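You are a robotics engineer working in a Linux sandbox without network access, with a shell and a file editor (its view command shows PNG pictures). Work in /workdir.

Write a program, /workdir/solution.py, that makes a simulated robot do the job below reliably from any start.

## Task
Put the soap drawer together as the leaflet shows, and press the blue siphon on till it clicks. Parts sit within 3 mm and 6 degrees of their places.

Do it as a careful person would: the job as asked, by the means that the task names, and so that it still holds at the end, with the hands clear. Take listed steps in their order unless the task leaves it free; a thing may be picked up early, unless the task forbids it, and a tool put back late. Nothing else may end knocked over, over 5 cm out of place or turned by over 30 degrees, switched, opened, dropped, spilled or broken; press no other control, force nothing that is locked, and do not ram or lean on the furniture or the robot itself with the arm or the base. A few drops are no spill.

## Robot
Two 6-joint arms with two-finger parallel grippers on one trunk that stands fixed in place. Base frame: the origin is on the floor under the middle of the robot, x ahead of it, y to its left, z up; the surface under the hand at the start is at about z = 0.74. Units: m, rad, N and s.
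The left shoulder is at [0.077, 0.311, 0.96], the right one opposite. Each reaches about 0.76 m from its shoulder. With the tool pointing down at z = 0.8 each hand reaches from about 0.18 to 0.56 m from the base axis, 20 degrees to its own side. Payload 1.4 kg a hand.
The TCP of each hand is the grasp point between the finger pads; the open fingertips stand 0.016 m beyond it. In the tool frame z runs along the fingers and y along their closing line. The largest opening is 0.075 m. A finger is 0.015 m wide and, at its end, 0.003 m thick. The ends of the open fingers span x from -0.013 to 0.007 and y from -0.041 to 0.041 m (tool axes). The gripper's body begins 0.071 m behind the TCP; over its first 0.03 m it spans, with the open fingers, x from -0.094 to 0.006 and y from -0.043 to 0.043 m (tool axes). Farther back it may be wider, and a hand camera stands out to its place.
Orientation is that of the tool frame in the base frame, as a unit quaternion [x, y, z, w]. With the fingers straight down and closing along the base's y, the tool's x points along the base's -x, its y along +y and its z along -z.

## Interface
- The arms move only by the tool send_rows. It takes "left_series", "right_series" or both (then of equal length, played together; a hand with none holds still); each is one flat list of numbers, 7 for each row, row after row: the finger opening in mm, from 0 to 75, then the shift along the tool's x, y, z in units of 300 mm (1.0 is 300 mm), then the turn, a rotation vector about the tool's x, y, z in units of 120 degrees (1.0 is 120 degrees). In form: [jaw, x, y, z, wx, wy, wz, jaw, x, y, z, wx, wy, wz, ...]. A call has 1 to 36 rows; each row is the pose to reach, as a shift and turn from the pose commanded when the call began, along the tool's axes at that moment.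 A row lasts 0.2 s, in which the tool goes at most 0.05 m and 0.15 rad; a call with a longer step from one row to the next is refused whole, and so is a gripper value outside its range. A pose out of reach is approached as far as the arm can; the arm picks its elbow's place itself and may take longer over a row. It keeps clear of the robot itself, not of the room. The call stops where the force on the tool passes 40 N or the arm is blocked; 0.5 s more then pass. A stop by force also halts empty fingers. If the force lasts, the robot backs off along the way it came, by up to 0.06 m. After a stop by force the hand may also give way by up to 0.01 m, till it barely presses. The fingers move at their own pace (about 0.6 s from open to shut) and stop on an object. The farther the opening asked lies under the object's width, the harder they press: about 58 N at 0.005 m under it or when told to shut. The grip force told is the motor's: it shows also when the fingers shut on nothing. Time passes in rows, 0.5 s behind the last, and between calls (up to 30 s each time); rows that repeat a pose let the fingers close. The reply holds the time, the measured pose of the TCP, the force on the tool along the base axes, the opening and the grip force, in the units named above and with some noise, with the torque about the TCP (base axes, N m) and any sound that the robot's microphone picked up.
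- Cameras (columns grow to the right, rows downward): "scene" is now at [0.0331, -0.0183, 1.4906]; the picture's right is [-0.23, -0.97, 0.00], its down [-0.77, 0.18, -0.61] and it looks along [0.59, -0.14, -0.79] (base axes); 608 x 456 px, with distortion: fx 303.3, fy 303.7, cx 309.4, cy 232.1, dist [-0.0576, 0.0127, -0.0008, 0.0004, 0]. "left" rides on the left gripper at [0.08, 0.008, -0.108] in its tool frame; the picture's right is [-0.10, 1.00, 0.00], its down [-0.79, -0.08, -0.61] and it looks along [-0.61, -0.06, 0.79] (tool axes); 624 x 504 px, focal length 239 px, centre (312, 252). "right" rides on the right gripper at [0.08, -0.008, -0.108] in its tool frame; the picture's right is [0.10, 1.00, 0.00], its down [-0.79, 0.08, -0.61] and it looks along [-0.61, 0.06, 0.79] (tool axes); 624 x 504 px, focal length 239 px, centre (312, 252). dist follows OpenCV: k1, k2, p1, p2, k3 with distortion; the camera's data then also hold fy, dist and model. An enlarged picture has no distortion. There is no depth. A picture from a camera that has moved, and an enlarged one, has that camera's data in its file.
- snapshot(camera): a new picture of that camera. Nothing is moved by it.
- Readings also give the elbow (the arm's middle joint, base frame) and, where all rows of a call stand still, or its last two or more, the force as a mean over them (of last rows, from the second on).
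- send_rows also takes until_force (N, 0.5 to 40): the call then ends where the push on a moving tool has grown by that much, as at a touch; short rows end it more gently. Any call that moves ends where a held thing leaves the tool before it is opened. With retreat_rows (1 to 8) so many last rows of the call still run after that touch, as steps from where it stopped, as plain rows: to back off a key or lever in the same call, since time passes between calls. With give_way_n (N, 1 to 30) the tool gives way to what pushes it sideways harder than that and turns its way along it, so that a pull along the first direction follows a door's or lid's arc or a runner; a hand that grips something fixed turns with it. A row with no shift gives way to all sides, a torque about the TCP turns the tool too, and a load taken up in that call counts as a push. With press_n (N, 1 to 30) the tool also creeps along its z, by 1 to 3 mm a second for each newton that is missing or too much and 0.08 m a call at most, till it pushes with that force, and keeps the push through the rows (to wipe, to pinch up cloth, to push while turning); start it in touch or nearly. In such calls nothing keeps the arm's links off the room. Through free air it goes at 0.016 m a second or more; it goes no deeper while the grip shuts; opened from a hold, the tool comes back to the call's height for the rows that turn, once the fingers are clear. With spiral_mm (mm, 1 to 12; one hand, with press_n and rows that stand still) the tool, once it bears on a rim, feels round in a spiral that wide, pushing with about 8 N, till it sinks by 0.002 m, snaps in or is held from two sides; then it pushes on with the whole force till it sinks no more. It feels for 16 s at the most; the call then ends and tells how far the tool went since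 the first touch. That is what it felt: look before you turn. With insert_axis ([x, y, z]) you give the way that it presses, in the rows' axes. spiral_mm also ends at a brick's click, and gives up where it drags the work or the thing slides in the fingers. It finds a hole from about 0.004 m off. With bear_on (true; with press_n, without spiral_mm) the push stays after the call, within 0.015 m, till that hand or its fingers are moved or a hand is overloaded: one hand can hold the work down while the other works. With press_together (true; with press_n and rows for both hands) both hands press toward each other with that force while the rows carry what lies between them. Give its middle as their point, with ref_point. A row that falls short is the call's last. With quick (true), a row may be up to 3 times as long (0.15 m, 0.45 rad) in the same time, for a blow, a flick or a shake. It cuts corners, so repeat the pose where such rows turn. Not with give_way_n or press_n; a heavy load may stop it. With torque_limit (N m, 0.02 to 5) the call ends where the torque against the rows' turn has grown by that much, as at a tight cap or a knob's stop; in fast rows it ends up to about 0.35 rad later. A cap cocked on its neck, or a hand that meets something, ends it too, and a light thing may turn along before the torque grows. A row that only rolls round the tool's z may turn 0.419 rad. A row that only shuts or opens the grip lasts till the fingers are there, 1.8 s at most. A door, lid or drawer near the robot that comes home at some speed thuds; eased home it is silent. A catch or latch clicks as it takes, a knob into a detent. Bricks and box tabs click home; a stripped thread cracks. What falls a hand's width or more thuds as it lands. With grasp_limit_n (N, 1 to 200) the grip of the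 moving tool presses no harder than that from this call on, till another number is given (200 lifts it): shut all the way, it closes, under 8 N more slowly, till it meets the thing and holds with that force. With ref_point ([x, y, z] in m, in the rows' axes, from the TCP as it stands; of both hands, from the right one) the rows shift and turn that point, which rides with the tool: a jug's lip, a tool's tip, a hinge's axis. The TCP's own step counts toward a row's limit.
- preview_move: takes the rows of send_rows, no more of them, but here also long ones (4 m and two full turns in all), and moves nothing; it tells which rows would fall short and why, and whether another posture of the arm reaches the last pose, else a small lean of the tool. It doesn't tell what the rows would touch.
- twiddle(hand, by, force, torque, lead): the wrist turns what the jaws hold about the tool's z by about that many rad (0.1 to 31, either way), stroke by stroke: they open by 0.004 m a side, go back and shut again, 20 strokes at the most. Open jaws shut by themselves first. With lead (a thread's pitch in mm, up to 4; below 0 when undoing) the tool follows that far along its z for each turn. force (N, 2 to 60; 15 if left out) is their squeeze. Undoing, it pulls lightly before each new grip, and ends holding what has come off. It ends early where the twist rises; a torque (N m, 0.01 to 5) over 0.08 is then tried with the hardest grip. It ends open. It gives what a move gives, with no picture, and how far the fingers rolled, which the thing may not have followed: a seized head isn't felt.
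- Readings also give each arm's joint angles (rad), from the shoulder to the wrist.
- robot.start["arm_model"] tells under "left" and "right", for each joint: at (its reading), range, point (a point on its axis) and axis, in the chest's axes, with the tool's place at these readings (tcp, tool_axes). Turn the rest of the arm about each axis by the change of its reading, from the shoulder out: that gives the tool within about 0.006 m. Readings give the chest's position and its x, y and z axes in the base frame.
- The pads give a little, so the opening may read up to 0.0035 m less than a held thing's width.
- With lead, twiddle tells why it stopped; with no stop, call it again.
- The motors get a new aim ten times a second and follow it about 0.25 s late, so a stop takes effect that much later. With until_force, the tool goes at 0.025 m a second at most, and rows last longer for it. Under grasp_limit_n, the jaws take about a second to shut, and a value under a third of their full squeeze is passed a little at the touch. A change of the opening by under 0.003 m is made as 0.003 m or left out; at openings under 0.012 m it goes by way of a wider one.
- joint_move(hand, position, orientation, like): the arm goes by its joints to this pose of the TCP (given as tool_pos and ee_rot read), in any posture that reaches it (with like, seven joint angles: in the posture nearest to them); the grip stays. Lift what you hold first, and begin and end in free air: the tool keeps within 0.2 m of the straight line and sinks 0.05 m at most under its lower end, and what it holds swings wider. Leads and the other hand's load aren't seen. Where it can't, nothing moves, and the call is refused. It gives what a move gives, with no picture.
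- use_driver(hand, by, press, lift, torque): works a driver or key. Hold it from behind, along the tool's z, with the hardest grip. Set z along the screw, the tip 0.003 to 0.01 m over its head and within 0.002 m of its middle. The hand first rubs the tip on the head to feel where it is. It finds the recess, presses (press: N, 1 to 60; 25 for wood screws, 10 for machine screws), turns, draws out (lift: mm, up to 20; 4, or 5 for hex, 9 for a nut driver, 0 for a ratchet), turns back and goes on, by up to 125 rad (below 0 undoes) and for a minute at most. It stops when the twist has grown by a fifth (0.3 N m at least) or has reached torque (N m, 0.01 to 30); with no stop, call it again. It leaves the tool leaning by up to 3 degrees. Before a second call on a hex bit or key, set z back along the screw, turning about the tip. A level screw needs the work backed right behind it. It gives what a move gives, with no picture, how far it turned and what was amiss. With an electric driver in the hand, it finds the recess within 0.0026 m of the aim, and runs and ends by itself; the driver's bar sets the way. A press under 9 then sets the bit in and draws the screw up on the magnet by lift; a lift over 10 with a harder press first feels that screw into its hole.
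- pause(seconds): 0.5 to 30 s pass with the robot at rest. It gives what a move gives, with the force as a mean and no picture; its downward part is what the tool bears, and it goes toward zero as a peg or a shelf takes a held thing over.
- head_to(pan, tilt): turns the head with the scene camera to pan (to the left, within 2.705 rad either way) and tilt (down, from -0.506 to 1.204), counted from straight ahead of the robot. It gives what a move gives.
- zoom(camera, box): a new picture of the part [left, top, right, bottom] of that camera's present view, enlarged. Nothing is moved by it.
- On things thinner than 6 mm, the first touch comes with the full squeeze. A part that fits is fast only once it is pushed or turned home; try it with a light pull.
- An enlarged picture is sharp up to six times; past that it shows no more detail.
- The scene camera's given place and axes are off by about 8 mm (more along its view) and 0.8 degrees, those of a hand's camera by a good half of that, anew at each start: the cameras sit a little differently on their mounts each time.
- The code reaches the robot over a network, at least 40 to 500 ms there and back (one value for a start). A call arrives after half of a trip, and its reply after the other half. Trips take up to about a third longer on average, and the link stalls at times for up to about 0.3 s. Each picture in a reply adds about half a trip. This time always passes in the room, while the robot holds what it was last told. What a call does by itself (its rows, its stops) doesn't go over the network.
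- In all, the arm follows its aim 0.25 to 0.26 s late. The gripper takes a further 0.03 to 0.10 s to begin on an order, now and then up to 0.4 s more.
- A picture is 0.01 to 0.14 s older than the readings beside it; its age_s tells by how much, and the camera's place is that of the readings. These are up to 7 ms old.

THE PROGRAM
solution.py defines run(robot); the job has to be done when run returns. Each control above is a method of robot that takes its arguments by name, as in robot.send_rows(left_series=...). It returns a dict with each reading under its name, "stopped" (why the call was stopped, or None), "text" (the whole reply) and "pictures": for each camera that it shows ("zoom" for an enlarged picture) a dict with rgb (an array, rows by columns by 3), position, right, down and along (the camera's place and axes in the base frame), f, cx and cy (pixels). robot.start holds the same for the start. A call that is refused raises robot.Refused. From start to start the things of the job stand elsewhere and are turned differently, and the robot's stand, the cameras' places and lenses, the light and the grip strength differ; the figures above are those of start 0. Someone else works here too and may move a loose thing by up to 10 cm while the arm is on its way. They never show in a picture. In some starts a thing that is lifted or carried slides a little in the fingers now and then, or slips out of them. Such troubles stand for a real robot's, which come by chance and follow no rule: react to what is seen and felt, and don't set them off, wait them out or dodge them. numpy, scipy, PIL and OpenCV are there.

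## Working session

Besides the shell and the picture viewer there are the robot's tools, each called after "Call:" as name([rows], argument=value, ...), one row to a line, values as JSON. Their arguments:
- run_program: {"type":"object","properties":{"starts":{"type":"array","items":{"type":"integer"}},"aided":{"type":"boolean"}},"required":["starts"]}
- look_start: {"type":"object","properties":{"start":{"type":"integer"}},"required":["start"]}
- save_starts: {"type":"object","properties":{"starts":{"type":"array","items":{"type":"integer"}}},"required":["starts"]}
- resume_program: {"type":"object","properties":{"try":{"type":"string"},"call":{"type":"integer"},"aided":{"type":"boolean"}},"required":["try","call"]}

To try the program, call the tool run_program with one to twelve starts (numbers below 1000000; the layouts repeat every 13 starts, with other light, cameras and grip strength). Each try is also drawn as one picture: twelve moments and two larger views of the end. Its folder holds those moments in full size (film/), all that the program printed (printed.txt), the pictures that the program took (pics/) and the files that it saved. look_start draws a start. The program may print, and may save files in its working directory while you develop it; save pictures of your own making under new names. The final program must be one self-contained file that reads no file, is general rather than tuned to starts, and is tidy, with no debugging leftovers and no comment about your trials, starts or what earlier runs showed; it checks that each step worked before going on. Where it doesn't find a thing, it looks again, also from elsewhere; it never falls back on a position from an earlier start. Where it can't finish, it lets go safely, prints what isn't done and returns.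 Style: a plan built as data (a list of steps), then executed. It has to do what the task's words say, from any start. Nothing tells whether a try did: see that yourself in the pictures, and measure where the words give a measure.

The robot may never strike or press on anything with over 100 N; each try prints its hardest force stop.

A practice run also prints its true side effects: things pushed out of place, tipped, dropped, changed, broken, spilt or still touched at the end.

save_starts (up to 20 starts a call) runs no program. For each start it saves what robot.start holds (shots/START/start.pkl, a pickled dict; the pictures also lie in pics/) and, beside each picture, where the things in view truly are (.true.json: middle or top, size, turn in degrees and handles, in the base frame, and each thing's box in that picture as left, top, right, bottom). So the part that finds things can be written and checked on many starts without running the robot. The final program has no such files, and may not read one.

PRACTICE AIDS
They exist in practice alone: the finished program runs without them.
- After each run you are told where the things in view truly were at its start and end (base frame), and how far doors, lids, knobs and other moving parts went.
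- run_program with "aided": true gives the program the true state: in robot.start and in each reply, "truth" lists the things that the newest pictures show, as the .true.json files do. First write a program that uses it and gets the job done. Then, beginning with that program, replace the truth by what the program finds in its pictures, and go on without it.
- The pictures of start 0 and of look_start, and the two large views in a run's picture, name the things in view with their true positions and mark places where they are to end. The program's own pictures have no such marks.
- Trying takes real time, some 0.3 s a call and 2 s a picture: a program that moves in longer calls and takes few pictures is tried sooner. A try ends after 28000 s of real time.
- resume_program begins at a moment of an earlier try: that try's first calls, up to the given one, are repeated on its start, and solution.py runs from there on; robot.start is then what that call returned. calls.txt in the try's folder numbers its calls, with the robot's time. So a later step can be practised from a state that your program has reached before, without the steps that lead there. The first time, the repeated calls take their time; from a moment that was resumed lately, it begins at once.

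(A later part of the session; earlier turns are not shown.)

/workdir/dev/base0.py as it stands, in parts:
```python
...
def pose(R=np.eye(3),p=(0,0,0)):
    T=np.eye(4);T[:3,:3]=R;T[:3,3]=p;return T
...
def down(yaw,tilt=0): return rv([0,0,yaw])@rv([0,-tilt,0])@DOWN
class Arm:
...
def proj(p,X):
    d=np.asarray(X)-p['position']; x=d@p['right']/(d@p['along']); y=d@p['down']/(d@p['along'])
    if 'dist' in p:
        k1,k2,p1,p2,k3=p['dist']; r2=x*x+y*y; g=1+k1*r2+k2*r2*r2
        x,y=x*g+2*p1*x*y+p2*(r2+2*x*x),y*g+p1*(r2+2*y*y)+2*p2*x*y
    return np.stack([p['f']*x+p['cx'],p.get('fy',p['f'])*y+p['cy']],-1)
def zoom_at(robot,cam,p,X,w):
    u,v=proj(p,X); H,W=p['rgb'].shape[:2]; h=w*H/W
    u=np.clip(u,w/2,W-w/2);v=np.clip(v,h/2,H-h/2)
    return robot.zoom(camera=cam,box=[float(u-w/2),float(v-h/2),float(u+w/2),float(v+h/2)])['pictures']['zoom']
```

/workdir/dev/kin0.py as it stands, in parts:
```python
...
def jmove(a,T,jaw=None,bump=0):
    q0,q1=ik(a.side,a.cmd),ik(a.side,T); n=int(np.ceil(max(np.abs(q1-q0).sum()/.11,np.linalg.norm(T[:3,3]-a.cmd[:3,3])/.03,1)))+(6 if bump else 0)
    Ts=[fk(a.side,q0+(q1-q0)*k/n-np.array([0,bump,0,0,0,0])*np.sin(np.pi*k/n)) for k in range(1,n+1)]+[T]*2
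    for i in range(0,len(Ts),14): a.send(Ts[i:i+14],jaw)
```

View /tmp/a.png

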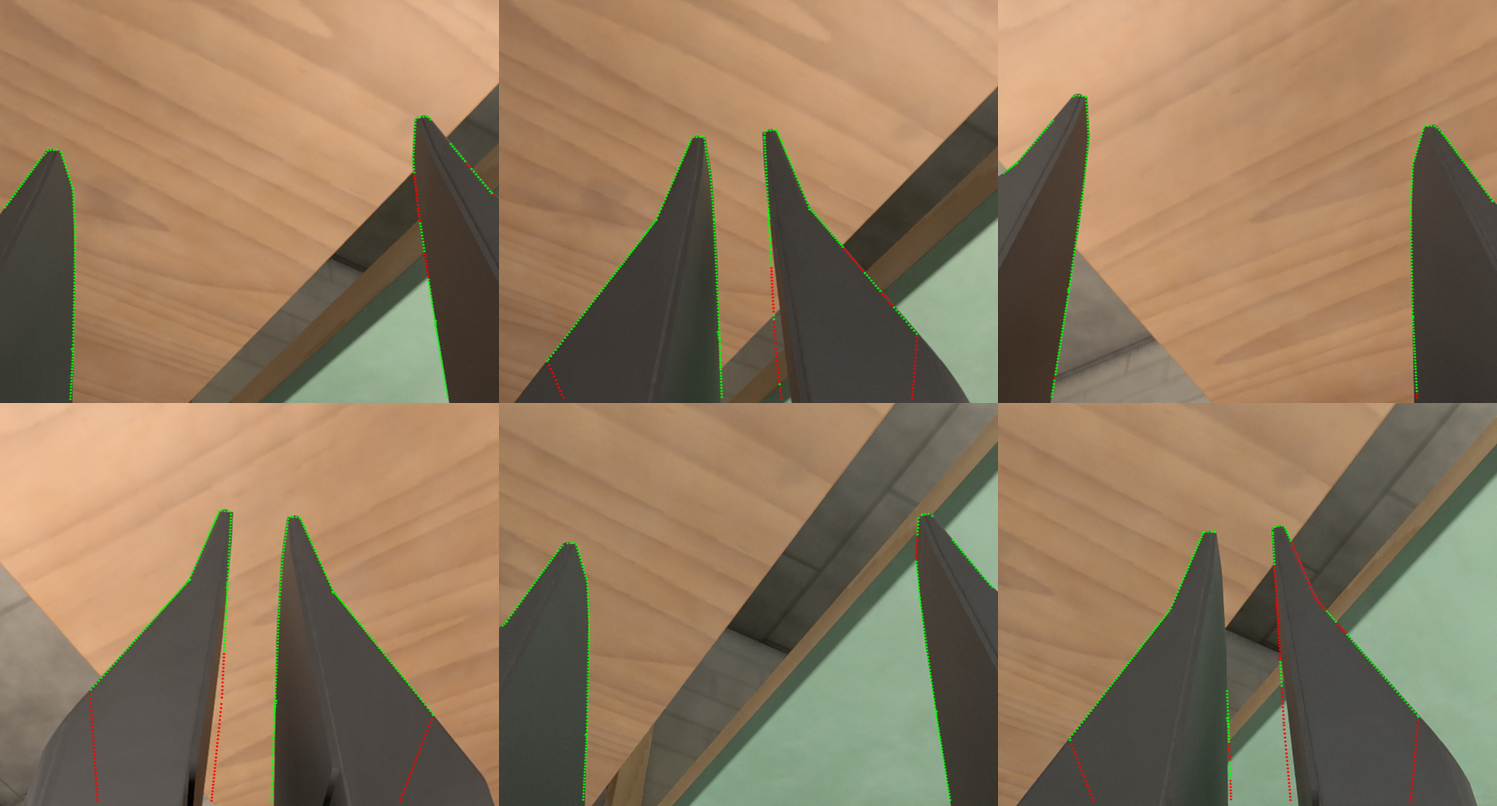

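```bash
cd /workdir/dev; cat > e5.py <<'E'
def run(robot):
    A={s:Arm(robot,s) for s in('left','right')}
    park={s:pose(down(sg*1.0),[.17,sg*.58,1.0]) for s,sg in(('left',1),('right',-1))}
    for s in A: jmove(A[s],park[s])
    robot.head_to(pan=0,tilt=.98)
    r=robot.snapshot(camera='scene'); sc=r['pictures']['scene']; TT={t['name']:t for t in r['truth']}
    px=proj(sc,np.array([[x,y,z] for x in(.17,.8) for y in(-.46,.46) for z in(.74,.8)]))
    lo,hi=px.min(0),px.max(0)
    w=(hi[0]-lo[0])/3; h=(hi[1]-lo[1])/2
    tiles=[robot.zoom(camera='scene',box=[float(v) for v in(lo[0]+i*w-4,lo[1]+j*h-4,lo[0]+i*w+w+4,lo[1]+j*h+h+4)])['pictures']['zoom'] for i in range(3) for j in range(2)]
    out=dict(truth=TT,scene=sc,tiles=tiles,leaflet=zoom_at(robot,'scene',sc,[.85,0,.85],200),siphon=zoom_at(robot,'scene',sc,TT['siphon']['centre'],100))
    pickle.dump(out,open('data.pkl','wb'))
E
cat base0.py kin0.py e5.py > ../solution.py
```

```text
(no output)
```

Call:
run_program(starts=[14,15,16,17,18,19,20,21,22,23,24,25], aided=true)

```text
start 14: the program ran to its end; ended at 12 s after 14 calls; force stops 0; side effects: none; picture: runs/007_start14/film.png
truly, at the start (base frame, m): soap drawer tray middle [0.482, -0.038, 0.767], turned 158.0 degrees; liquid gauge middle [0.535, -0.213, 0.785], turned -113.0 degrees; drawer divider middle [0.511, -0.269, 0.785], turned -113.0 degrees; softener cover middle [0.488, 0.288, 0.752], turned 137.0 degrees; drawer front middle [0.725, 0.198, 0.779], turned 4.0 degrees; siphon middle [0.631, 0.125, 0.749], turned 93.0 degrees; slotted block middle [0.524, -0.24, 0.753], turned -113.0 degrees
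truly, at the end (base frame, m): soap drawer tray middle [0.482, -0.038, 0.767], turned 158.0 degrees; liquid gauge middle [0.535, -0.213, 0.785], turned -113.0 degrees; drawer divider middle [0.511, -0.269, 0.785], turned -113.0 degrees; softener cover middle [0.488, 0.288, 0.752], turned 137.0 degrees; drawer front middle [0.725, 0.198, 0.779], turned 4.0 degrees; siphon middle [0.631, 0.125, 0.749], turned 93.0 degrees

start 15: the program ran to its end; ended at 11 s after 14 calls; force stops 0; side effects: none; picture: runs/007_start15/film.png
truly, at the start (base frame, m): soap drawer tray middle [0.471, -0.019, 0.767], turned -168.0 degrees; liquid gauge middle [0.499, -0.246, 0.785], turned -108.0 degrees; drawer divider middle [0.481, -0.303, 0.785], turned -108.0 degrees; softener cover middle [0.508, 0.193, 0.752], turned 99.0 degrees; drawer front middle [0.638, 0.162, 0.779], turned -133.0 degrees; siphon middle [0.635, -0.165, 0.749], turned 35.0 degrees; slotted block middle [0.49, -0.273, 0.753], turned -108.0 degrees
truly, at the end (base frame, m): soap drawer tray middle [0.471, -0.019, 0.767], turned -168.0 degrees; liquid gauge middle [0.499, -0.246, 0.785], turned -108.0 degrees; drawer divider middle [0.481, -0.303, 0.785], turned -108.0 degrees; softener cover middle [0.508, 0.193, 0.752], turned 99.0 degrees; drawer front middle [0.638, 0.162, 0.779], turned -133.0 degrees; siphon middle [0.635, -0.165, 0.749], turned 35.0 degrees

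start 16: the program ran to its end; ended at 14 s after 14 calls; force stops 0; side effects: none; picture: runs/007_start16/film.png
truly, at the start (base frame, m): soap drawer tray middle [0.388, -0.025, 0.767], turned 2.0 degrees; liquid gauge middle [0.558, -0.199, 0.785], turned -56.0 degrees; drawer divider middle [0.591, -0.249, 0.785], turned -56.0 degrees; softener cover middle [0.477, 0.161, 0.752], turned -1.0 degrees; drawer front middle [0.53, 0.313, 0.779], turned 64.0 degrees; siphon middle [0.494, -0.344, 0.749], turned -136.0 degrees; slotted block middle [0.574, -0.223, 0.753], turned -56.0 degrees
truly, at the end (base frame, m): soap drawer tray middle [0.388, -0.025, 0.767], turned 2.0 degrees; liquid gauge middle [0.558, -0.199, 0.785], turned -56.0 degrees; drawer divider middle [0.591, -0.249, 0.785], turned -56.0 degrees; softener cover middle [0.477, 0.161, 0.752], turned -1.0 degrees; drawer front middle [0.53, 0.313, 0.779], turned 64.0 degrees; siphon middle [0.494, -0.344, 0.749], turned -136.0 degrees

start 17: the program crashed; ended at 11 s after 5 calls; force stops 0; side effects: none; picture: runs/007_start17/film.png
truly, at the start (base frame, m): soap drawer tray middle [0.55, 0.09, 0.767], turned -132.0 degrees; liquid gauge middle [0.445, -0.133, 0.785], turned -65.0 degrees; drawer divider middle [0.471, -0.187, 0.785], turned -65.0 degrees; softener cover middle [0.34, 0.254, 0.752], turned 148.0 degrees; drawer front middle [0.58, 0.353, 0.779], turned 90.0 degrees; siphon middle [0.287, 0.061, 0.749], turned -56.0 degrees; slotted block middle [0.458, -0.159, 0.753], turned -65.0 degrees
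truly, at the end (base frame, m): soap drawer tray middle [0.55, 0.09, 0.767], turned -132.0 degrees; liquid gauge middle [0.445, -0.133, 0.785], turned -65.0 degrees; drawer divider middle [0.471, -0.187, 0.785], turned -65.0 degrees; softener cover middle [0.34, 0.254, 0.752], turned 148.0 degrees; drawer front middle [0.58, 0.353, 0.779], turned 90.0 degrees; siphon middle [0.287, 0.061, 0.749], turned -56.0 degrees
Traceback (most recent call last):
  File "solution.py", line 72, in run
    robot.head_to(pan=0,tilt=.98)
    ~~~~~~~~~~~~~^^^^^^^^^^^^^^^^
Refused: no such method

start 18: the program ran to its end; ended at 14 s after 14 calls; force stops 0; side effects: none; picture: runs/007_start18/film.png
truly, at the start (base frame, m): soap drawer tray middle [0.644, 0.073, 0.767], turned -116.0 degrees; liquid gauge middle [0.548, -0.144, 0.785], turned -103.0 degrees; drawer divider middle [0.535, -0.203, 0.785], turned -103.0 degrees; softener cover middle [0.493, 0.388, 0.752], turned -12.0 degrees; drawer front middle [0.452, 0.232, 0.779], turned 22.0 degrees; siphon middle [0.404, -0.129, 0.749], turned 0.0 degrees; slotted block middle [0.542, -0.172, 0.753], turned -103.0 degrees
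truly, at the end (base frame, m): soap drawer tray middle [0.644, 0.073, 0.767], turned -116.0 degrees; liquid gauge middle [0.548, -0.144, 0.785], turned -103.0 degrees; drawer divider middle [0.535, -0.203, 0.785], turned -103.0 degrees; softener cover middle [0.493, 0.388, 0.752], turned -12.0 degrees; drawer front middle [0.452, 0.232, 0.779], turned 22.0 degrees; siphon middle [0.404, -0.129, 0.749], turned 0.0 degrees

start 19: the program ran to its end; ended at 12 s after 14 calls; force stops 0; side effects: none; picture: runs/007_start19/film.png
truly, at the start (base frame, m): soap drawer tray middle [0.458, -0.087, 0.767], turned 164.0 degrees; liquid gauge middle [0.457, -0.29, 0.785], turned -83.0 degrees; drawer divider middle [0.464, -0.35, 0.785], turned -83.0 degrees; softener cover middle [0.449, 0.218, 0.752], turned 112.0 degrees; drawer front middle [0.6, 0.121, 0.779], turned -152.0 degrees; siphon middle [0.613, -0.34, 0.749], turned -45.0 degrees; slotted block middle [0.46, -0.319, 0.753], turned -83.0 degrees
truly, at the end (base frame, m): soap drawer tray middle [0.458, -0.087, 0.767], turned 164.0 degrees; liquid gauge middle [0.457, -0.29, 0.785], turned -83.0 degrees; drawer divider middle [0.464, -0.35, 0.785], turned -83.0 degrees; softener cover middle [0.449, 0.218, 0.752], turned 112.0 degrees; drawer front middle [0.6, 0.121, 0.779], turned -152.0 degrees; siphon middle [0.613, -0.34, 0.749], turned -45.0 degrees

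start 20: the program ran to its end; ended at 14 s after 14 calls; force stops 0; side effects: none; picture: runs/007_start20/film.png
truly, at the start (base frame, m): soap drawer tray middle [0.606, -0.003, 0.767], turned -127.0 degrees; liquid gauge middle [0.406, -0.197, 0.785], turned -63.0 degrees; drawer divider middle [0.433, -0.251, 0.785], turned -63.0 degrees; softener cover middle [0.357, 0.236, 0.752], turned 39.0 degrees; drawer front middle [0.432, 0.088, 0.779], turned 168.0 degrees; siphon middle [0.585, -0.313, 0.749], turned 166.0 degrees; slotted block middle [0.418, -0.223, 0.753], turned -63.0 degrees
truly, at the end (base frame, m): soap drawer tray middle [0.606, -0.003, 0.767], turned -127.0 degrees; liquid gauge middle [0.406, -0.197, 0.785], turned -63.0 degrees; drawer divider middle [0.433, -0.251, 0.785], turned -63.0 degrees; softener cover middle [0.357, 0.236, 0.752], turned 39.0 degrees; drawer front middle [0.432, 0.088, 0.779], turned 168.0 degrees; siphon middle [0.585, -0.313, 0.749], turned 166.0 degrees

start 21: the program ran to its end; ended at 16 s after 14 calls; force stops 0; side effects: none; picture: runs/007_start21/film.png
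truly, at the start (base frame, m): soap drawer tray middle [0.49, 0.127, 0.767], turned -86.0 degrees; liquid gauge middle [0.457, -0.083, 0.785], turned -92.0 degrees; drawer divider middle [0.455, -0.143, 0.785], turned -92.0 degrees; softener cover middle [0.333, 0.365, 0.752], turned 157.0 degrees; drawer front middle [0.624, 0.036, 0.779], turned 19.0 degrees; siphon middle [0.318, 0.124, 0.749], turned 133.0 degrees; slotted block middle [0.456, -0.112, 0.753], turned -92.0 degrees
truly, at the end (base frame, m): soap drawer tray middle [0.49, 0.127, 0.767], turned -86.0 degrees; liquid gauge middle [0.457, -0.083, 0.785], turned -92.0 degrees; drawer divider middle [0.455, -0.143, 0.785], turned -92.0 degrees; softener cover middle [0.333, 0.365, 0.752], turned 157.0 degrees; drawer front middle [0.624, 0.036, 0.779], turned 19.0 degrees; siphon middle [0.318, 0.124, 0.749], turned 133.0 degrees

start 22: the program crashed; ended at 11 s after 5 calls; force stops 0; side effects: none; picture: runs/007_start22/film.png
truly, at the start (base frame, m): soap drawer tray middle [0.42, -0.024, 0.767], turned -131.0 degrees; liquid gauge middle [0.447, -0.244, 0.785], turned -52.0 degrees; drawer divider middle [0.485, -0.291, 0.785], turned -52.0 degrees; softener cover middle [0.422, 0.175, 0.752], turned 174.0 degrees; drawer front middle [0.631, 0.287, 0.779], turned 94.0 degrees; siphon middle [0.681, -0.123, 0.749], turned 157.0 degrees; slotted block middle [0.465, -0.266, 0.753], turned -52.0 degrees
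truly, at the end (base frame, m): soap drawer tray middle [0.42, -0.024, 0.767], turned -131.0 degrees; drawer divider middle [0.485, -0.291, 0.785], turned -52.0 degrees; softener cover middle [0.422, 0.175, 0.752], turned 174.0 degrees; drawer front middle [0.631, 0.287, 0.779], turned 94.0 degrees; siphon middle [0.681, -0.123, 0.749], turned 157.0 degrees
Traceback (most recent call last):
  File "solution.py", line 72, in run
    robot.head_to(pan=0,tilt=.98)
    ~~~~~~~~~~~~~^^^^^^^^^^^^^^^^
Refused: no such method

start 23: the program ran to its end; ended at 16 s after 15 calls; force stops 0; side effects: none; picture: runs/007_start23/film.png
truly, at the start (base frame, m): soap drawer tray middle [0.599, -0.033, 0.767], turned 68.0 degrees; liquid gauge middle [0.422, -0.277, 0.785], turned -112.0 degrees; drawer divider middle [0.4, -0.333, 0.785], turned -112.0 degrees; softener cover middle [0.411, -0.003, 0.752], turned -61.0 degrees; drawer front middle [0.543, 0.212, 0.779], turned 53.0 degrees; siphon middle [0.649, -0.245, 0.749], turned -23.0 degrees; slotted block middle [0.412, -0.303, 0.753], turned -112.0 degrees
truly, at the end (base frame, m): soap drawer tray middle [0.599, -0.033, 0.767], turned 68.0 degrees; liquid gauge middle [0.422, -0.277, 0.785], turned -112.0 degrees; drawer divider middle [0.4, -0.333, 0.785], turned -112.0 degrees; softener cover middle [0.411, -0.003, 0.752], turned -61.0 degrees; drawer front middle [0.543, 0.212, 0.779], turned 53.0 degrees; siphon middle [0.649, -0.245, 0.749], turned -23.0 degrees; slotted block middle [0.412, -0.303, 0.753], turned -112.0 degrees

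start 24: the program ran to its end; ended at 18 s after 14 calls; force stops 0; side effects: none; picture: runs/007_start24/film.png
truly, at the start (base frame, m): soap drawer tray middle [0.633, 0.101, 0.767], turned -78.0 degrees; liquid gauge middle [0.53, -0.188, 0.785], turned -117.0 degrees; drawer divider middle [0.502, -0.242, 0.785], turned -117.0 degrees; softener cover middle [0.47, 0.247, 0.752], turned -127.0 degrees; drawer front middle [0.433, 0.083, 0.779], turned -59.0 degrees; siphon middle [0.431, -0.047, 0.749], turned 179.0 degrees; slotted block middle [0.517, -0.214, 0.753], turned -117.0 degrees
truly, at the end (base frame, m): soap drawer tray middle [0.633, 0.101, 0.767], turned -78.0 degrees; liquid gauge middle [0.53, -0.188, 0.785], turned -117.0 degrees; drawer divider middle [0.502, -0.242, 0.785], turned -117.0 degrees; softener cover middle [0.47, 0.247, 0.752], turned -127.0 degrees; drawer front middle [0.433, 0.083, 0.779], turned -59.0 degrees; siphon middle [0.431, -0.047, 0.749], turned 179.0 degrees

start 25: the program ran to its end; ended at 19 s after 14 calls; force stops 0; side effects: none; picture: runs/007_start25/film.png
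truly, at the start (base frame, m): soap drawer tray middle [0.439, 0.01, 0.767], turned 43.0 degrees; liquid gauge middle [0.452, -0.221, 0.785], turned -54.0 degrees; drawer divider middle [0.488, -0.27, 0.785], turned -54.0 degrees; softener cover middle [0.258, 0.237, 0.752], turned -127.0 degrees; drawer front middle [0.574, 0.31, 0.779], turned 101.0 degrees; siphon middle [0.409, -0.366, 0.749], turned -26.0 degrees; slotted block middle [0.469, -0.244, 0.753], turned -54.0 degrees
truly, at the end (base frame, m): soap drawer tray middle [0.439, 0.01, 0.767], turned 43.0 degrees; liquid gauge middle [0.452, -0.221, 0.785], turned -54.0 degrees; drawer divider middle [0.488, -0.27, 0.785], turned -54.0 degrees; softener cover middle [0.258, 0.237, 0.752], turned -127.0 degrees; drawer front middle [0.574, 0.31, 0.779], turned 101.0 degrees; siphon middle [0.409, -0.366, 0.749], turned -26.0 degrees
```

```bash
cd /workdir; ls; ls dev runs; wc -l dev/*.py; cat dev/p1_geometry.py
```

```text
dev
mont.py
pics
runs
shots
solution.py
start0
dev:
armerr.pkl
base0.py
e1.py
e2.py
e3.py
e4.py
e5.py
kin0.py
p1_geometry.py
p2_models.py
p3_vision.py
t1.py
t2.py
t3.py
t4.py
t5.py
t6.py
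t7.py
tools.py
trayviews.pkl

runs:
001_start0
003_start0
003_start1
003_start10
003_start11
003_start2
003_start3
003_start4
003_start5
003_start6
003_start7
003_start8
003_start9
004_start0
005_start3
006_start0
006_start3
006_start6
006_start9
007_start14
007_start15
007_start16
007_start17
007_start18
007_start19
007_start20
007_start21
007_start22
007_start23
007_start24
007_start25
   41 dev/base0.py
   14 dev/e1.py
   29 dev/e2.py
   30 dev/e3.py
   36 dev/e4.py
   12 dev/e5.py
   26 dev/kin0.py
  154 dev/p1_geometry.py
   73 dev/p2_models.py
  188 dev/p3_vision.py
   19 dev/t1.py
   36 dev/t2.py
   36 dev/t3.py
   35 dev/t4.py
    7 dev/t5.py
   23 dev/t6.py
   47 dev/t7.py
   43 dev/tools.py
  849 total
"""Puts the soap drawer together: gauge, divider, siphon, cover, front.

Every part is a small solid model that is fitted to the edges in the camera
pictures. The fits steer the hands, since the arms' own readings are only
good to a centimetre. A search over grips and resting places finds a way for
each part to its seat, moving the tray first where a seat is out of reach.
"""
import itertools

import cv2
import numpy as np
from scipy.spatial import ConvexHull
from scipy.spatial.transform import Rotation

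MM = 0.001
DEG = np.pi / 180
UP = np.array([0.0, 0.0, 1.0])
inv = np.linalg.inv
norm = np.linalg.norm


class Trouble(Exception):
    """A step did not go as planned."""


# ---------------------------------------------------------------- poses

def turn(vector):
    return Rotation.from_rotvec(vector).as_matrix()


def turn_of(matrix):
    return Rotation.from_matrix(matrix).as_rotvec()


def pose(rotation=np.eye(3), position=(0, 0, 0)):
    T = np.eye(4)
    T[:3, :3], T[:3, 3] = rotation, position
    return T


def shift(x=0.0, y=0.0, z=0.0):
    return pose(position=(x, y, z))


def spin(x=0.0, y=0.0, z=0.0):
    return pose(turn([x, y, z]))


def nudged(T, delta):
    """T shifted by delta[:3] and turned about its own origin by delta[3:], in the outer axes."""
    return pose(turn(delta[3:]) @ T[:3, :3], T[:3, 3] + delta[:3])


def gap(T, goal):
    """The nudge that takes T to goal."""
    return np.r_[goal[:3, 3] - T[:3, 3], turn_of(goal[:3, :3] @ T[:3, :3].T)]


def place(T, points):
    return np.asarray(points) @ T[:3, :3].T + T[:3, 3]


def unit(v):
    return v / (norm(v, axis=-1, keepdims=True) + 1e-12)


def dot(a, b):
    return (a * b).sum(-1)


# ---------------------------------------------------------------- solid models

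class Shape:
    """A union of coloured convex solids, each given by its corner points in mm."""

    def __init__(self, solids, crease=35 * DEG):
        planes, colours, edges, corners, self.first = [], [], [], [], []
        for points, colour in solids:
            points = np.asarray(points, float) * MM
            hull = ConvexHull(points)
            faces, face_of = np.unique(hull.equations.round(7), axis=0, return_inverse=True)
            face_of = face_of.ravel()
            self.first.append(sum(map(len, planes)))
            planes.append(faces)
            colours.append(colour)
            corners.append(points[hull.vertices])
            for i, k in np.ndindex(*hull.neighbors.shape):
                j = hull.neighbors[i, k]
                if i < j and face_of[i] != face_of[j]:
                    a, b = points[np.delete(hull.simplices[i], k)]
                    edges.append([a, b, hull.equations[i, :3], hull.equations[j, :3]])
        self.planes = np.vstack(planes).astype(np.float32)
        self.solid_of = np.repeat(np.arange(len(planes)), [len(p) for p in planes])
        self.colours = np.array(colours, float)
        self.edges = np.array(edges)
        self.sharp = dot(self.edges[:, 2], self.edges[:, 3]) < np.cos(crease)
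        self.corners = np.vstack(corners)
        self.low, self.high = self.corners.min(0), self.corners.max(0)
        self.middle = (self.low + self.high) / 2
        self.radius = norm(self.corners - self.middle, axis=1).max()

    def cast(self, origin, rays):
        """Distance, face normal and colour where unit rays from origin first meet the shape."""
        depth = np.full(len(rays), np.inf)
        normal, colour = np.zeros((2, len(rays), 3))
        near = np.flatnonzero(norm(np.cross(rays, self.middle - origin), axis=1) < self.radius)
        if len(near):
            slope = self.planes[:, :3] @ rays[near].T.astype(np.float32) + np.float32(1e-12)
            t = -(self.planes @ np.r_[origin, 1].astype(np.float32))[:, None] / slope
            entering = np.where(slope < 0, t, -np.inf)
            enter = np.maximum.reduceat(entering, self.first)
            leave = np.minimum.reduceat(np.where(slope > 0, t, np.inf), self.first)
            enter = np.where((enter < leave) & (enter > 0), enter, np.inf)
            solid = enter.argmin(0)
            face = np.where(self.solid_of[:, None] == solid, entering, -np.inf).argmax(0)
            depth[near], normal[near], colour[near] = enter.min(0), self.planes[face, :3], self.colours[solid]
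        return depth, normal, colour

    def distance(self, points):
        """How far points lie outside the shape (a lower bound; below zero inside)."""
        outside = self.planes[:, :3] @ points.T + self.planes[:, 3:]
        return np.maximum.reduceat(outside, self.first).min(0)

    def outline(self, eye):
        """End points of the edges that show from eye as an outline or a crease."""
        a, _, n1, n2 = self.edges.transpose(1, 0, 2)
        one, other = dot(eye - a, n1) > 0, dot(eye - a, n2) > 0
        shown = (one != other) | (one & other & self.sharp)
        return self.edges[shown, 0], self.edges[shown, 1]

    def points(self, spacing):
        """Points spread along all edges."""
        rows = [np.linspace(a, b, int(norm(b - a) / spacing) + 2) for a, b in self.edges[:, :2]]
        points = np.vstack(rows)
        return points[np.unique((points / (0.5 * spacing)).round(), axis=0, return_index=True)[1]]


def box(x, y, z):
    return np.array(list(itertools.product(x, y, z)), float)


def rounded(x, y, z, r, steps=2):
    """A box whose edges are rounded with radius r."""
    ways = unit(box(*[np.arange(steps)] * 3)[1:])
    middle, half = np.mean([x, y, z], 1), np.ptp([x, y, z], axis=1) / 2
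    return np.vstack([middle + sign * (half - r + r * ways) for sign in box(*[(-1, 1)] * 3)])


def barrel(x, y, rings, sides=24):
    """An upright round solid from rings of (radius, height)."""
    a = np.arange(sides) * 2 * np.pi / sides
    return np.vstack([np.c_[x + r * np.cos(a), y + r * np.sin(a), np.full(sides, z)] for r, z in rings])
```

```bash
cd /workdir; cat dev/p2_models.py; cat dev/p3_vision.py
```

```text
# ---------------------------------------------------------------- the parts (mm)

WOOD, WHITE, SHADED, BLUE = (150, 105, 72), (205, 202, 195), (135, 133, 128), (60, 125, 195)
GREEN, GREY, DARK, PALE, BLACK = (90, 170, 120), (125, 125, 133), (85, 82, 92), (205, 155, 112), (50, 48, 46)

GAUGE_X, DIVIDER_X, PEG_X, BAY_Y = 50, 0, -40, 29.25


def tray_shape():
    """x runs from the T-rail to the back; the gauge's bay is at +y, the siphon's at -y."""
    solids = [rounded((-120, 120), (y - 1.55, y + 1.55), (0, 55), 0.8) for y in (-58.5, 0, 58.5)]
    solids += [rounded((x - 1.55, x + 1.55), (-57, 57), (0, 55), 0.8) for x in (-118.4, 118.4)]
    for x, bay in ((GAUGE_X, 1), (DIVIDER_X, -1)):
        for y, side in itertools.product(bay * np.array([(1.5, 5.5), (53, 57)]), (-1, 1)):
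            solids.append(np.vstack([box(x + side * np.array([1.8, 5]), y, (3, 48)),
                                     box(x + side * np.array([3.3, 5]), y, [54])]))
    solids += [box((-117, -6.5), y, (42.5, 45.5)) for y in ((-4.5, -1.5), (-57, -54))]
    solids.append(barrel(PEG_X, -BAY_Y, [(5, 3), (5, 35), (4, 36)], 16))
    solids.append(box((-123.7, -120), (-18, 18), (1, 50.2)))
    solids.append(np.vstack([box((-127.7, -123.7), (-28, 28), (1, 44.5)), box((-127, -124.4), (-26, 26), [50.2])]))
    floor = box((-119, 119), (-59, 59), (0, 3))
    return Shape([(s, WHITE) for s in solids] + [(floor, SHADED)], crease=40 * DEG)


def plate_shape(colour):
    """The gauge or the divider, upright, with its tab on top."""
    return Shape([(box((-1.5, 1.5), (-27.2, 27.2), (0, 50.3)), colour),
                  (box((-1.5, 1.5), (-11.9, 11.9), (50.3, 74)), colour)])


def cover_shape():
    """A thin plate with the siphon's hole at +x and a fin to hold it by."""
    a = np.arange(17) * np.pi / 8
    ring = np.c_[np.cos(a), np.sin(a)]
    square = 27 * ring / abs(ring).max(1, keepdims=True)
    solids = [box(x, (-27, 27), (0, 2)) for x in ((-55, -6), (48, 55))]
    for k in range(16):
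        solids.append([(x + 21, y, z) for x, y in [*(10 * ring[k:k + 2]), *square[k:k + 2]] for z in (0, 2)])
    solids.append(rounded((-39.2, -8.8), (-3, 3), (0.1, 23.7), 1))
    return Shape([(s, BLUE) for s in solids], crease=60 * DEG)


def front_shape():
    """Upright, with the channel for the T-rail on its +x side."""
    solids = [rounded((-7, 7), (-72, 72), (0, 78.2), 3.3)]
    solids += [box((7, 14.8), y, (0.5, 56.5)) for y in ((-35.7, -21), (21, 35.7))]
    solids.append(box((7, 14.8), (-21, 21), (51, 56.5)))
    return Shape([(s, DARK) for s in solids], crease=60 * DEG)


def siphon_shape():
    """Upright, with its bore at the bottom."""
    return Shape([(barrel(0, 0, [(9, 0), (9, 67), (8, 68)], 32), BLUE)], crease=60 * DEG)


def block_shape():
    solids = [box((-57.8, 57.8), (-34, 34), (0, 8))]
    solids += [box((x - 4, x + 4), (-34, 34), (8, 26)) for x in (-37, -23, 23, 37)]
    return Shape([(s, PALE) for s in solids])


def hand_shape(opening, grow=0.0):
    """Fingers, palm and wrist in the tool's axes, all made larger by grow."""
    solids = []
    for side in (-1, 1):
        cuts = [box((x0 - grow, x1 + grow), side * (opening / 2 + np.array([-0.3 * grow, thick + grow])), [z])
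                for x0, x1, thick, z in ((-8, 5, 3, 16 + grow), (-20, 7, 6, -8), (-92, 7, 24, -58), (-92, 7, 24, -75))]
        solids += [np.vstack(cuts[:2]), np.vstack(cuts[1:])]
    solids.append(box((-95 - grow, 7 + grow), (-46 - grow, 46 + grow), (-101, -71 + grow)))
    solids.append(barrel(-44, 0, [(31 + grow, -101), (31 + grow, -180)], 8))
    return Shape([(s, BLACK) for s in solids])


# ---------------------------------------------------------------- fitting models to pictures

class Frame:
    """A pose in the room, or in its parent's axes, and the shape that stands there."""

    def __init__(self, name, shape=None, local=None, parent=None):
        self.name, self.shape, self.local, self.parent = name, shape, local, parent

    @property
    def T(self):
        return self.local if self.parent is None else self.parent.T @ self.local

    def rides_on(self, other):
        return self is other or (self.parent is not None and self.parent.rides_on(other))

    def attach(self, parent):
        self.local = self.T if parent is None else inv(parent.T) @ self.T
        self.parent = parent


class View:
    """An undistorted picture taken by a camera frame."""

    def __init__(self, picture, camera):
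        self.camera, self.rgb = camera, picture["rgb"]
        self.f, self.centre = picture["f"], np.array([picture["cx"], picture["cy"]]) - 0.5
        self.size = np.array(self.rgb.shape[1::-1])
        if "dist" in picture:
            seen = np.array([[self.f, 0, self.centre[0]], [0, picture["fy"], self.centre[1]], [0, 0, 1]])
            plain = seen.copy()
            plain[1, 1] = self.f
            self.rgb = cv2.undistort(self.rgb, seen, np.array(picture["dist"], float), None, plain)
        self.smooth = cv2.GaussianBlur(self.rgb.astype(np.float32), (0, 0), 0.7)

    def pixels(self, points):
        local = place(inv(self.camera.T), points)
        return self.f * local[..., :2] / np.maximum(local[..., 2:], 0.01) + self.centre

    def rays(self, pixels):
        local = np.concatenate([(pixels - self.centre) / self.f, np.ones_like(pixels[..., :1])], -1)
        return unit(local) @ self.camera.T[:3, :3].T

    def on_level(self, pixels, height):
        """The points at this height that the pixels show."""
        eye, rays = self.camera.T[:3, 3], self.rays(np.asarray(pixels, float))
        return eye + rays * (height - eye[2]) / np.minimum(rays[..., 2:], -0.05)

    def inside(self, pixels, margin=0):
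        return ((pixels > margin) & (pixels < self.size - 1 - margin)).all(-1)

    def read(self, pixels):
        grid = pixels.reshape(len(pixels), -1, 2).astype(np.float32)
        values = cv2.remap(self.smooth, grid, None, cv2.INTER_LINEAR, borderMode=cv2.BORDER_REPLICATE)
        return values.reshape(pixels.shape[:-1] + (3,))


# Differences of hue count for more than differences of brightness, which shadows also make.
HUE_WEIGHT = 2.5 * np.eye(3) - 1.5 * np.full((3, 3), 1 / 3)


def render(view, pixels, bodies):
    """Depth, expected colour and index of the body (-1: the table) at some pixels."""
    eye, rays = view.camera.T[:3, 3], view.rays(pixels)
    depth, which = np.full(len(rays), np.inf), np.full(len(rays), -1)
    colour = np.tile(np.array(WOOD, float), (len(rays), 1))
    for index, body in enumerate(bodies):
        T = body.T
        d, normal, paint = body.shape.cast(place(inv(T), eye), rays @ T[:3, :3])
        nearer = d < depth
        light = 0.66 + 0.34 * (normal[nearer] @ T[2, :3])[:, None]
        depth[nearer], which[nearer], colour[nearer] = d[nearer], index, paint[nearer] * light
    return depth, colour, which


class Probe:
    """The visible edges of one body in one view, and the picture's steps in colour across them."""

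    def __init__(self, view, body, bodies, reach, count=320):
        self.view, self.body = view, body
        eye, T = view.camera.T[:3, 3], body.T
        a, b = (place(T, ends) for ends in body.shape.outline(place(inv(T), eye)))
        length = np.minimum(norm(view.pixels(b) - view.pixels(a), axis=1), 1500)
        total = np.r_[0, np.cumsum(length)]
        marks = np.arange(1, total[-1], max(4, total[-1] / (4 * count)))
        edge = np.searchsorted(total, marks) - 1
        points = a[edge] + (b - a)[edge] * ((marks - total[edge]) / length[edge])[:, None]
        pixels = view.pixels(points)
        along = unit(view.pixels(points + 1e-4 * unit(b - a)[edge]) - pixels)
        keep = view.inside(pixels, 4)
        points, pixels, along = points[keep], pixels[keep], along[keep]
        across = along[:, ::-1] * [-1, 1]

        far = norm(points - eye, axis=1)
        aside = np.maximum(0.5, 0.3 * MM * view.f / far)[:, None]
        (d1, c1, w1), (d2, c2, w2) = (render(view, pixels + s * aside * across, bodies) for s in (-1, 1))
        step = (c2 - c1) @ HUE_WEIGHT / (c1 + c2).mean(1, keepdims=True) * 2
        own = bodies.index(body)
        keep = ((w1 == own) & (abs(d1 - far) < 3 * MM)) | ((w2 == own) & (abs(d2 - far) < 3 * MM))
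        keep &= (np.minimum(d1, d2) > far - 3 * MM) & (norm(step, axis=1) > 0.15)
        keep = np.flatnonzero(keep)
        keep = keep[np.linspace(0, len(keep) - 1, min(count, len(keep))).astype(int)]
        self.points, self.pixels, self.across = points[keep], pixels[keep], across[keep]
        self.noise = np.hypot(0.5, 0.2 * MM * view.f / far[keep])
        self.offsets, self.strength = np.zeros((2, len(keep), 4))
        if len(keep):
            self.search(along[keep], step[keep], reach)

    def search(self, along, step, reach):
        """Finds the four best steps of the expected kind on each point's line across the edge."""
        ks = np.arange(-reach - 2, reach + 3)
        line = self.pixels[:, None] + ks[:, None] * self.across[:, None]
        colour = sum(self.view.read(line + t * along[:, None]) for t in (-2, 0, 2)) / 3
        level = cv2.blur(colour.mean(2), (5, 1))[:, 1:-1] + 12
        rise = (colour[:, 2:] - colour[:, :-2]) @ HUE_WEIGHT / level[..., None]
        response = dot(rise, unit(step)[:, None])
        before, at, after = response[:, :-2], response[:, 1:-1], response[:, 2:]
        alike = np.clip(at / (norm(rise[:, 1:-1], axis=2) + 1e-6), 0, 1)
        enough = 0.05 + 0.14 * np.minimum(norm(step, axis=1, keepdims=True), 2)
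        strength = at ** 2 / (at ** 2 + enough ** 2) * np.minimum(1, 1.3 * alike)
        strength *= (at > before) & (at >= after) & (at > 0.04) & self.view.inside(line[:, 2:-2], 1)
        offsets = ks[2:-2] + 0.5 * (before - after) / np.minimum(before - 2 * at + after, -1e-6)
        best = np.argsort(-strength, 1)[:, :4]
        self.strength = np.take_along_axis(strength, best, 1)
        self.offsets = np.clip(np.take_along_axis(offsets, best, 1), -reach, reach)

    def slopes(self, frame):
        """How many pixels each point moves across its edge for a nudge of frame."""
        sign = int(self.body.rides_on(frame)) - int(self.view.camera.rides_on(frame))
        camera = self.view.camera.T
        local = place(inv(camera), self.points)
        push = np.c_[self.across, -dot(self.across, local[:, :2]) / local[:, 2]] * self.view.f / local[:, 2:]
        push = sign * push @ camera[:3, :3].T
        return np.c_[push, np.cross(self.points - frame.T[:3, 3], push)]

    def agreement(self):
        """For each point, from 0 to 1, how well the picture bears it out."""
        close = np.exp(-0.5 * (self.offsets / (2 * self.noise[:, None])) ** 2)
        return (np.minimum(1, 1.5 * self.strength) * close).max(1, initial=0)


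def spread(metres, degrees):
    """Standard deviations of a pose: shifts along, then turns about, the three axes."""
    return np.r_[np.broadcast_to(metres, 3), np.broadcast_to(degrees, 3) * DEG]


def fit(sights, bodies, free, reaches=(16, 6, 4), guesses=48):
    """Moves the free frames so that the bodies' edges lie on those in the pictures.

    sights: (view, body) pairs to compare. bodies: all that can hide them.
    free: {frame: spread, in its parent's axes}. Returns {body: (agreement, number of points)}.
    """
    rng = np.random.default_rng(0)
    frames = list(free)
    sigma = np.concatenate([free[frame] for frame in frames])
    begin = [frame.local.copy() for frame in frames]
    for reach in reaches:
        probes = [Probe(view, body, bodies, reach) for view, body in sights]
        columns = []
        for frame in frames:
            axes = np.eye(3) if frame.parent is None else frame.parent.T[:3, :3]
            columns.append(np.vstack([p.slopes(frame) for p in probes]) @ np.kron(np.eye(2), axes))
        J = np.hstack(columns) * sigma
        offsets, strength, noise = (np.concatenate([getattr(p, key) for p in probes]).astype(np.float32)
                                    for key in ("offsets", "strength", "noise"))
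        if len(J) < 10:
            break
        home = np.concatenate([gap(frame.local, T) for frame, T in zip(frames, begin)]) / sigma
        tries = np.zeros((guesses if reach > 8 else 1, len(sigma)))
        tries[1:] = rng.normal(size=tries[1:].shape)
        tries *= np.minimum(1, 0.5 * reach / ((tries @ J.T).std(1) + abs((tries @ J.T).mean(1)) + 1e-6))[:, None]
        for width in np.geomspace(0.3 * reach, 0.7, 9):
            blur = np.hypot(width, noise)
            miss = offsets - (tries @ J.T).astype(np.float32)[..., None]
            pull = strength * np.exp(-0.5 * (miss / blur[:, None]) ** 2)
            mass = pull.sum(2)
            aim = (pull * offsets).sum(2) / (mass + 1e-9)
            weight = mass / (mass + 0.3) / (4 * blur ** 2)
            stiff = (J.T * weight[:, None]) @ J + np.eye(len(sigma))
            tries = np.linalg.solve(stiff, ((weight * aim) @ J + home)[..., None])[..., 0]
        best = tries[np.argmax(pull.max(2).sum(1) - 2 * ((tries - home) ** 2).sum(1))]
        for frame, delta in zip(frames, (best * sigma).reshape(-1, 6)):
            frame.local = nudged(frame.local, delta)
    marks = {body: [] for _, body in sights}
    for view, body in sights:
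        marks[body].extend(Probe(view, body, bodies, 5).agreement())
    return {body: (np.sum(m) / (len(m) + 3), len(m)) for body, m in marks.items()}
```

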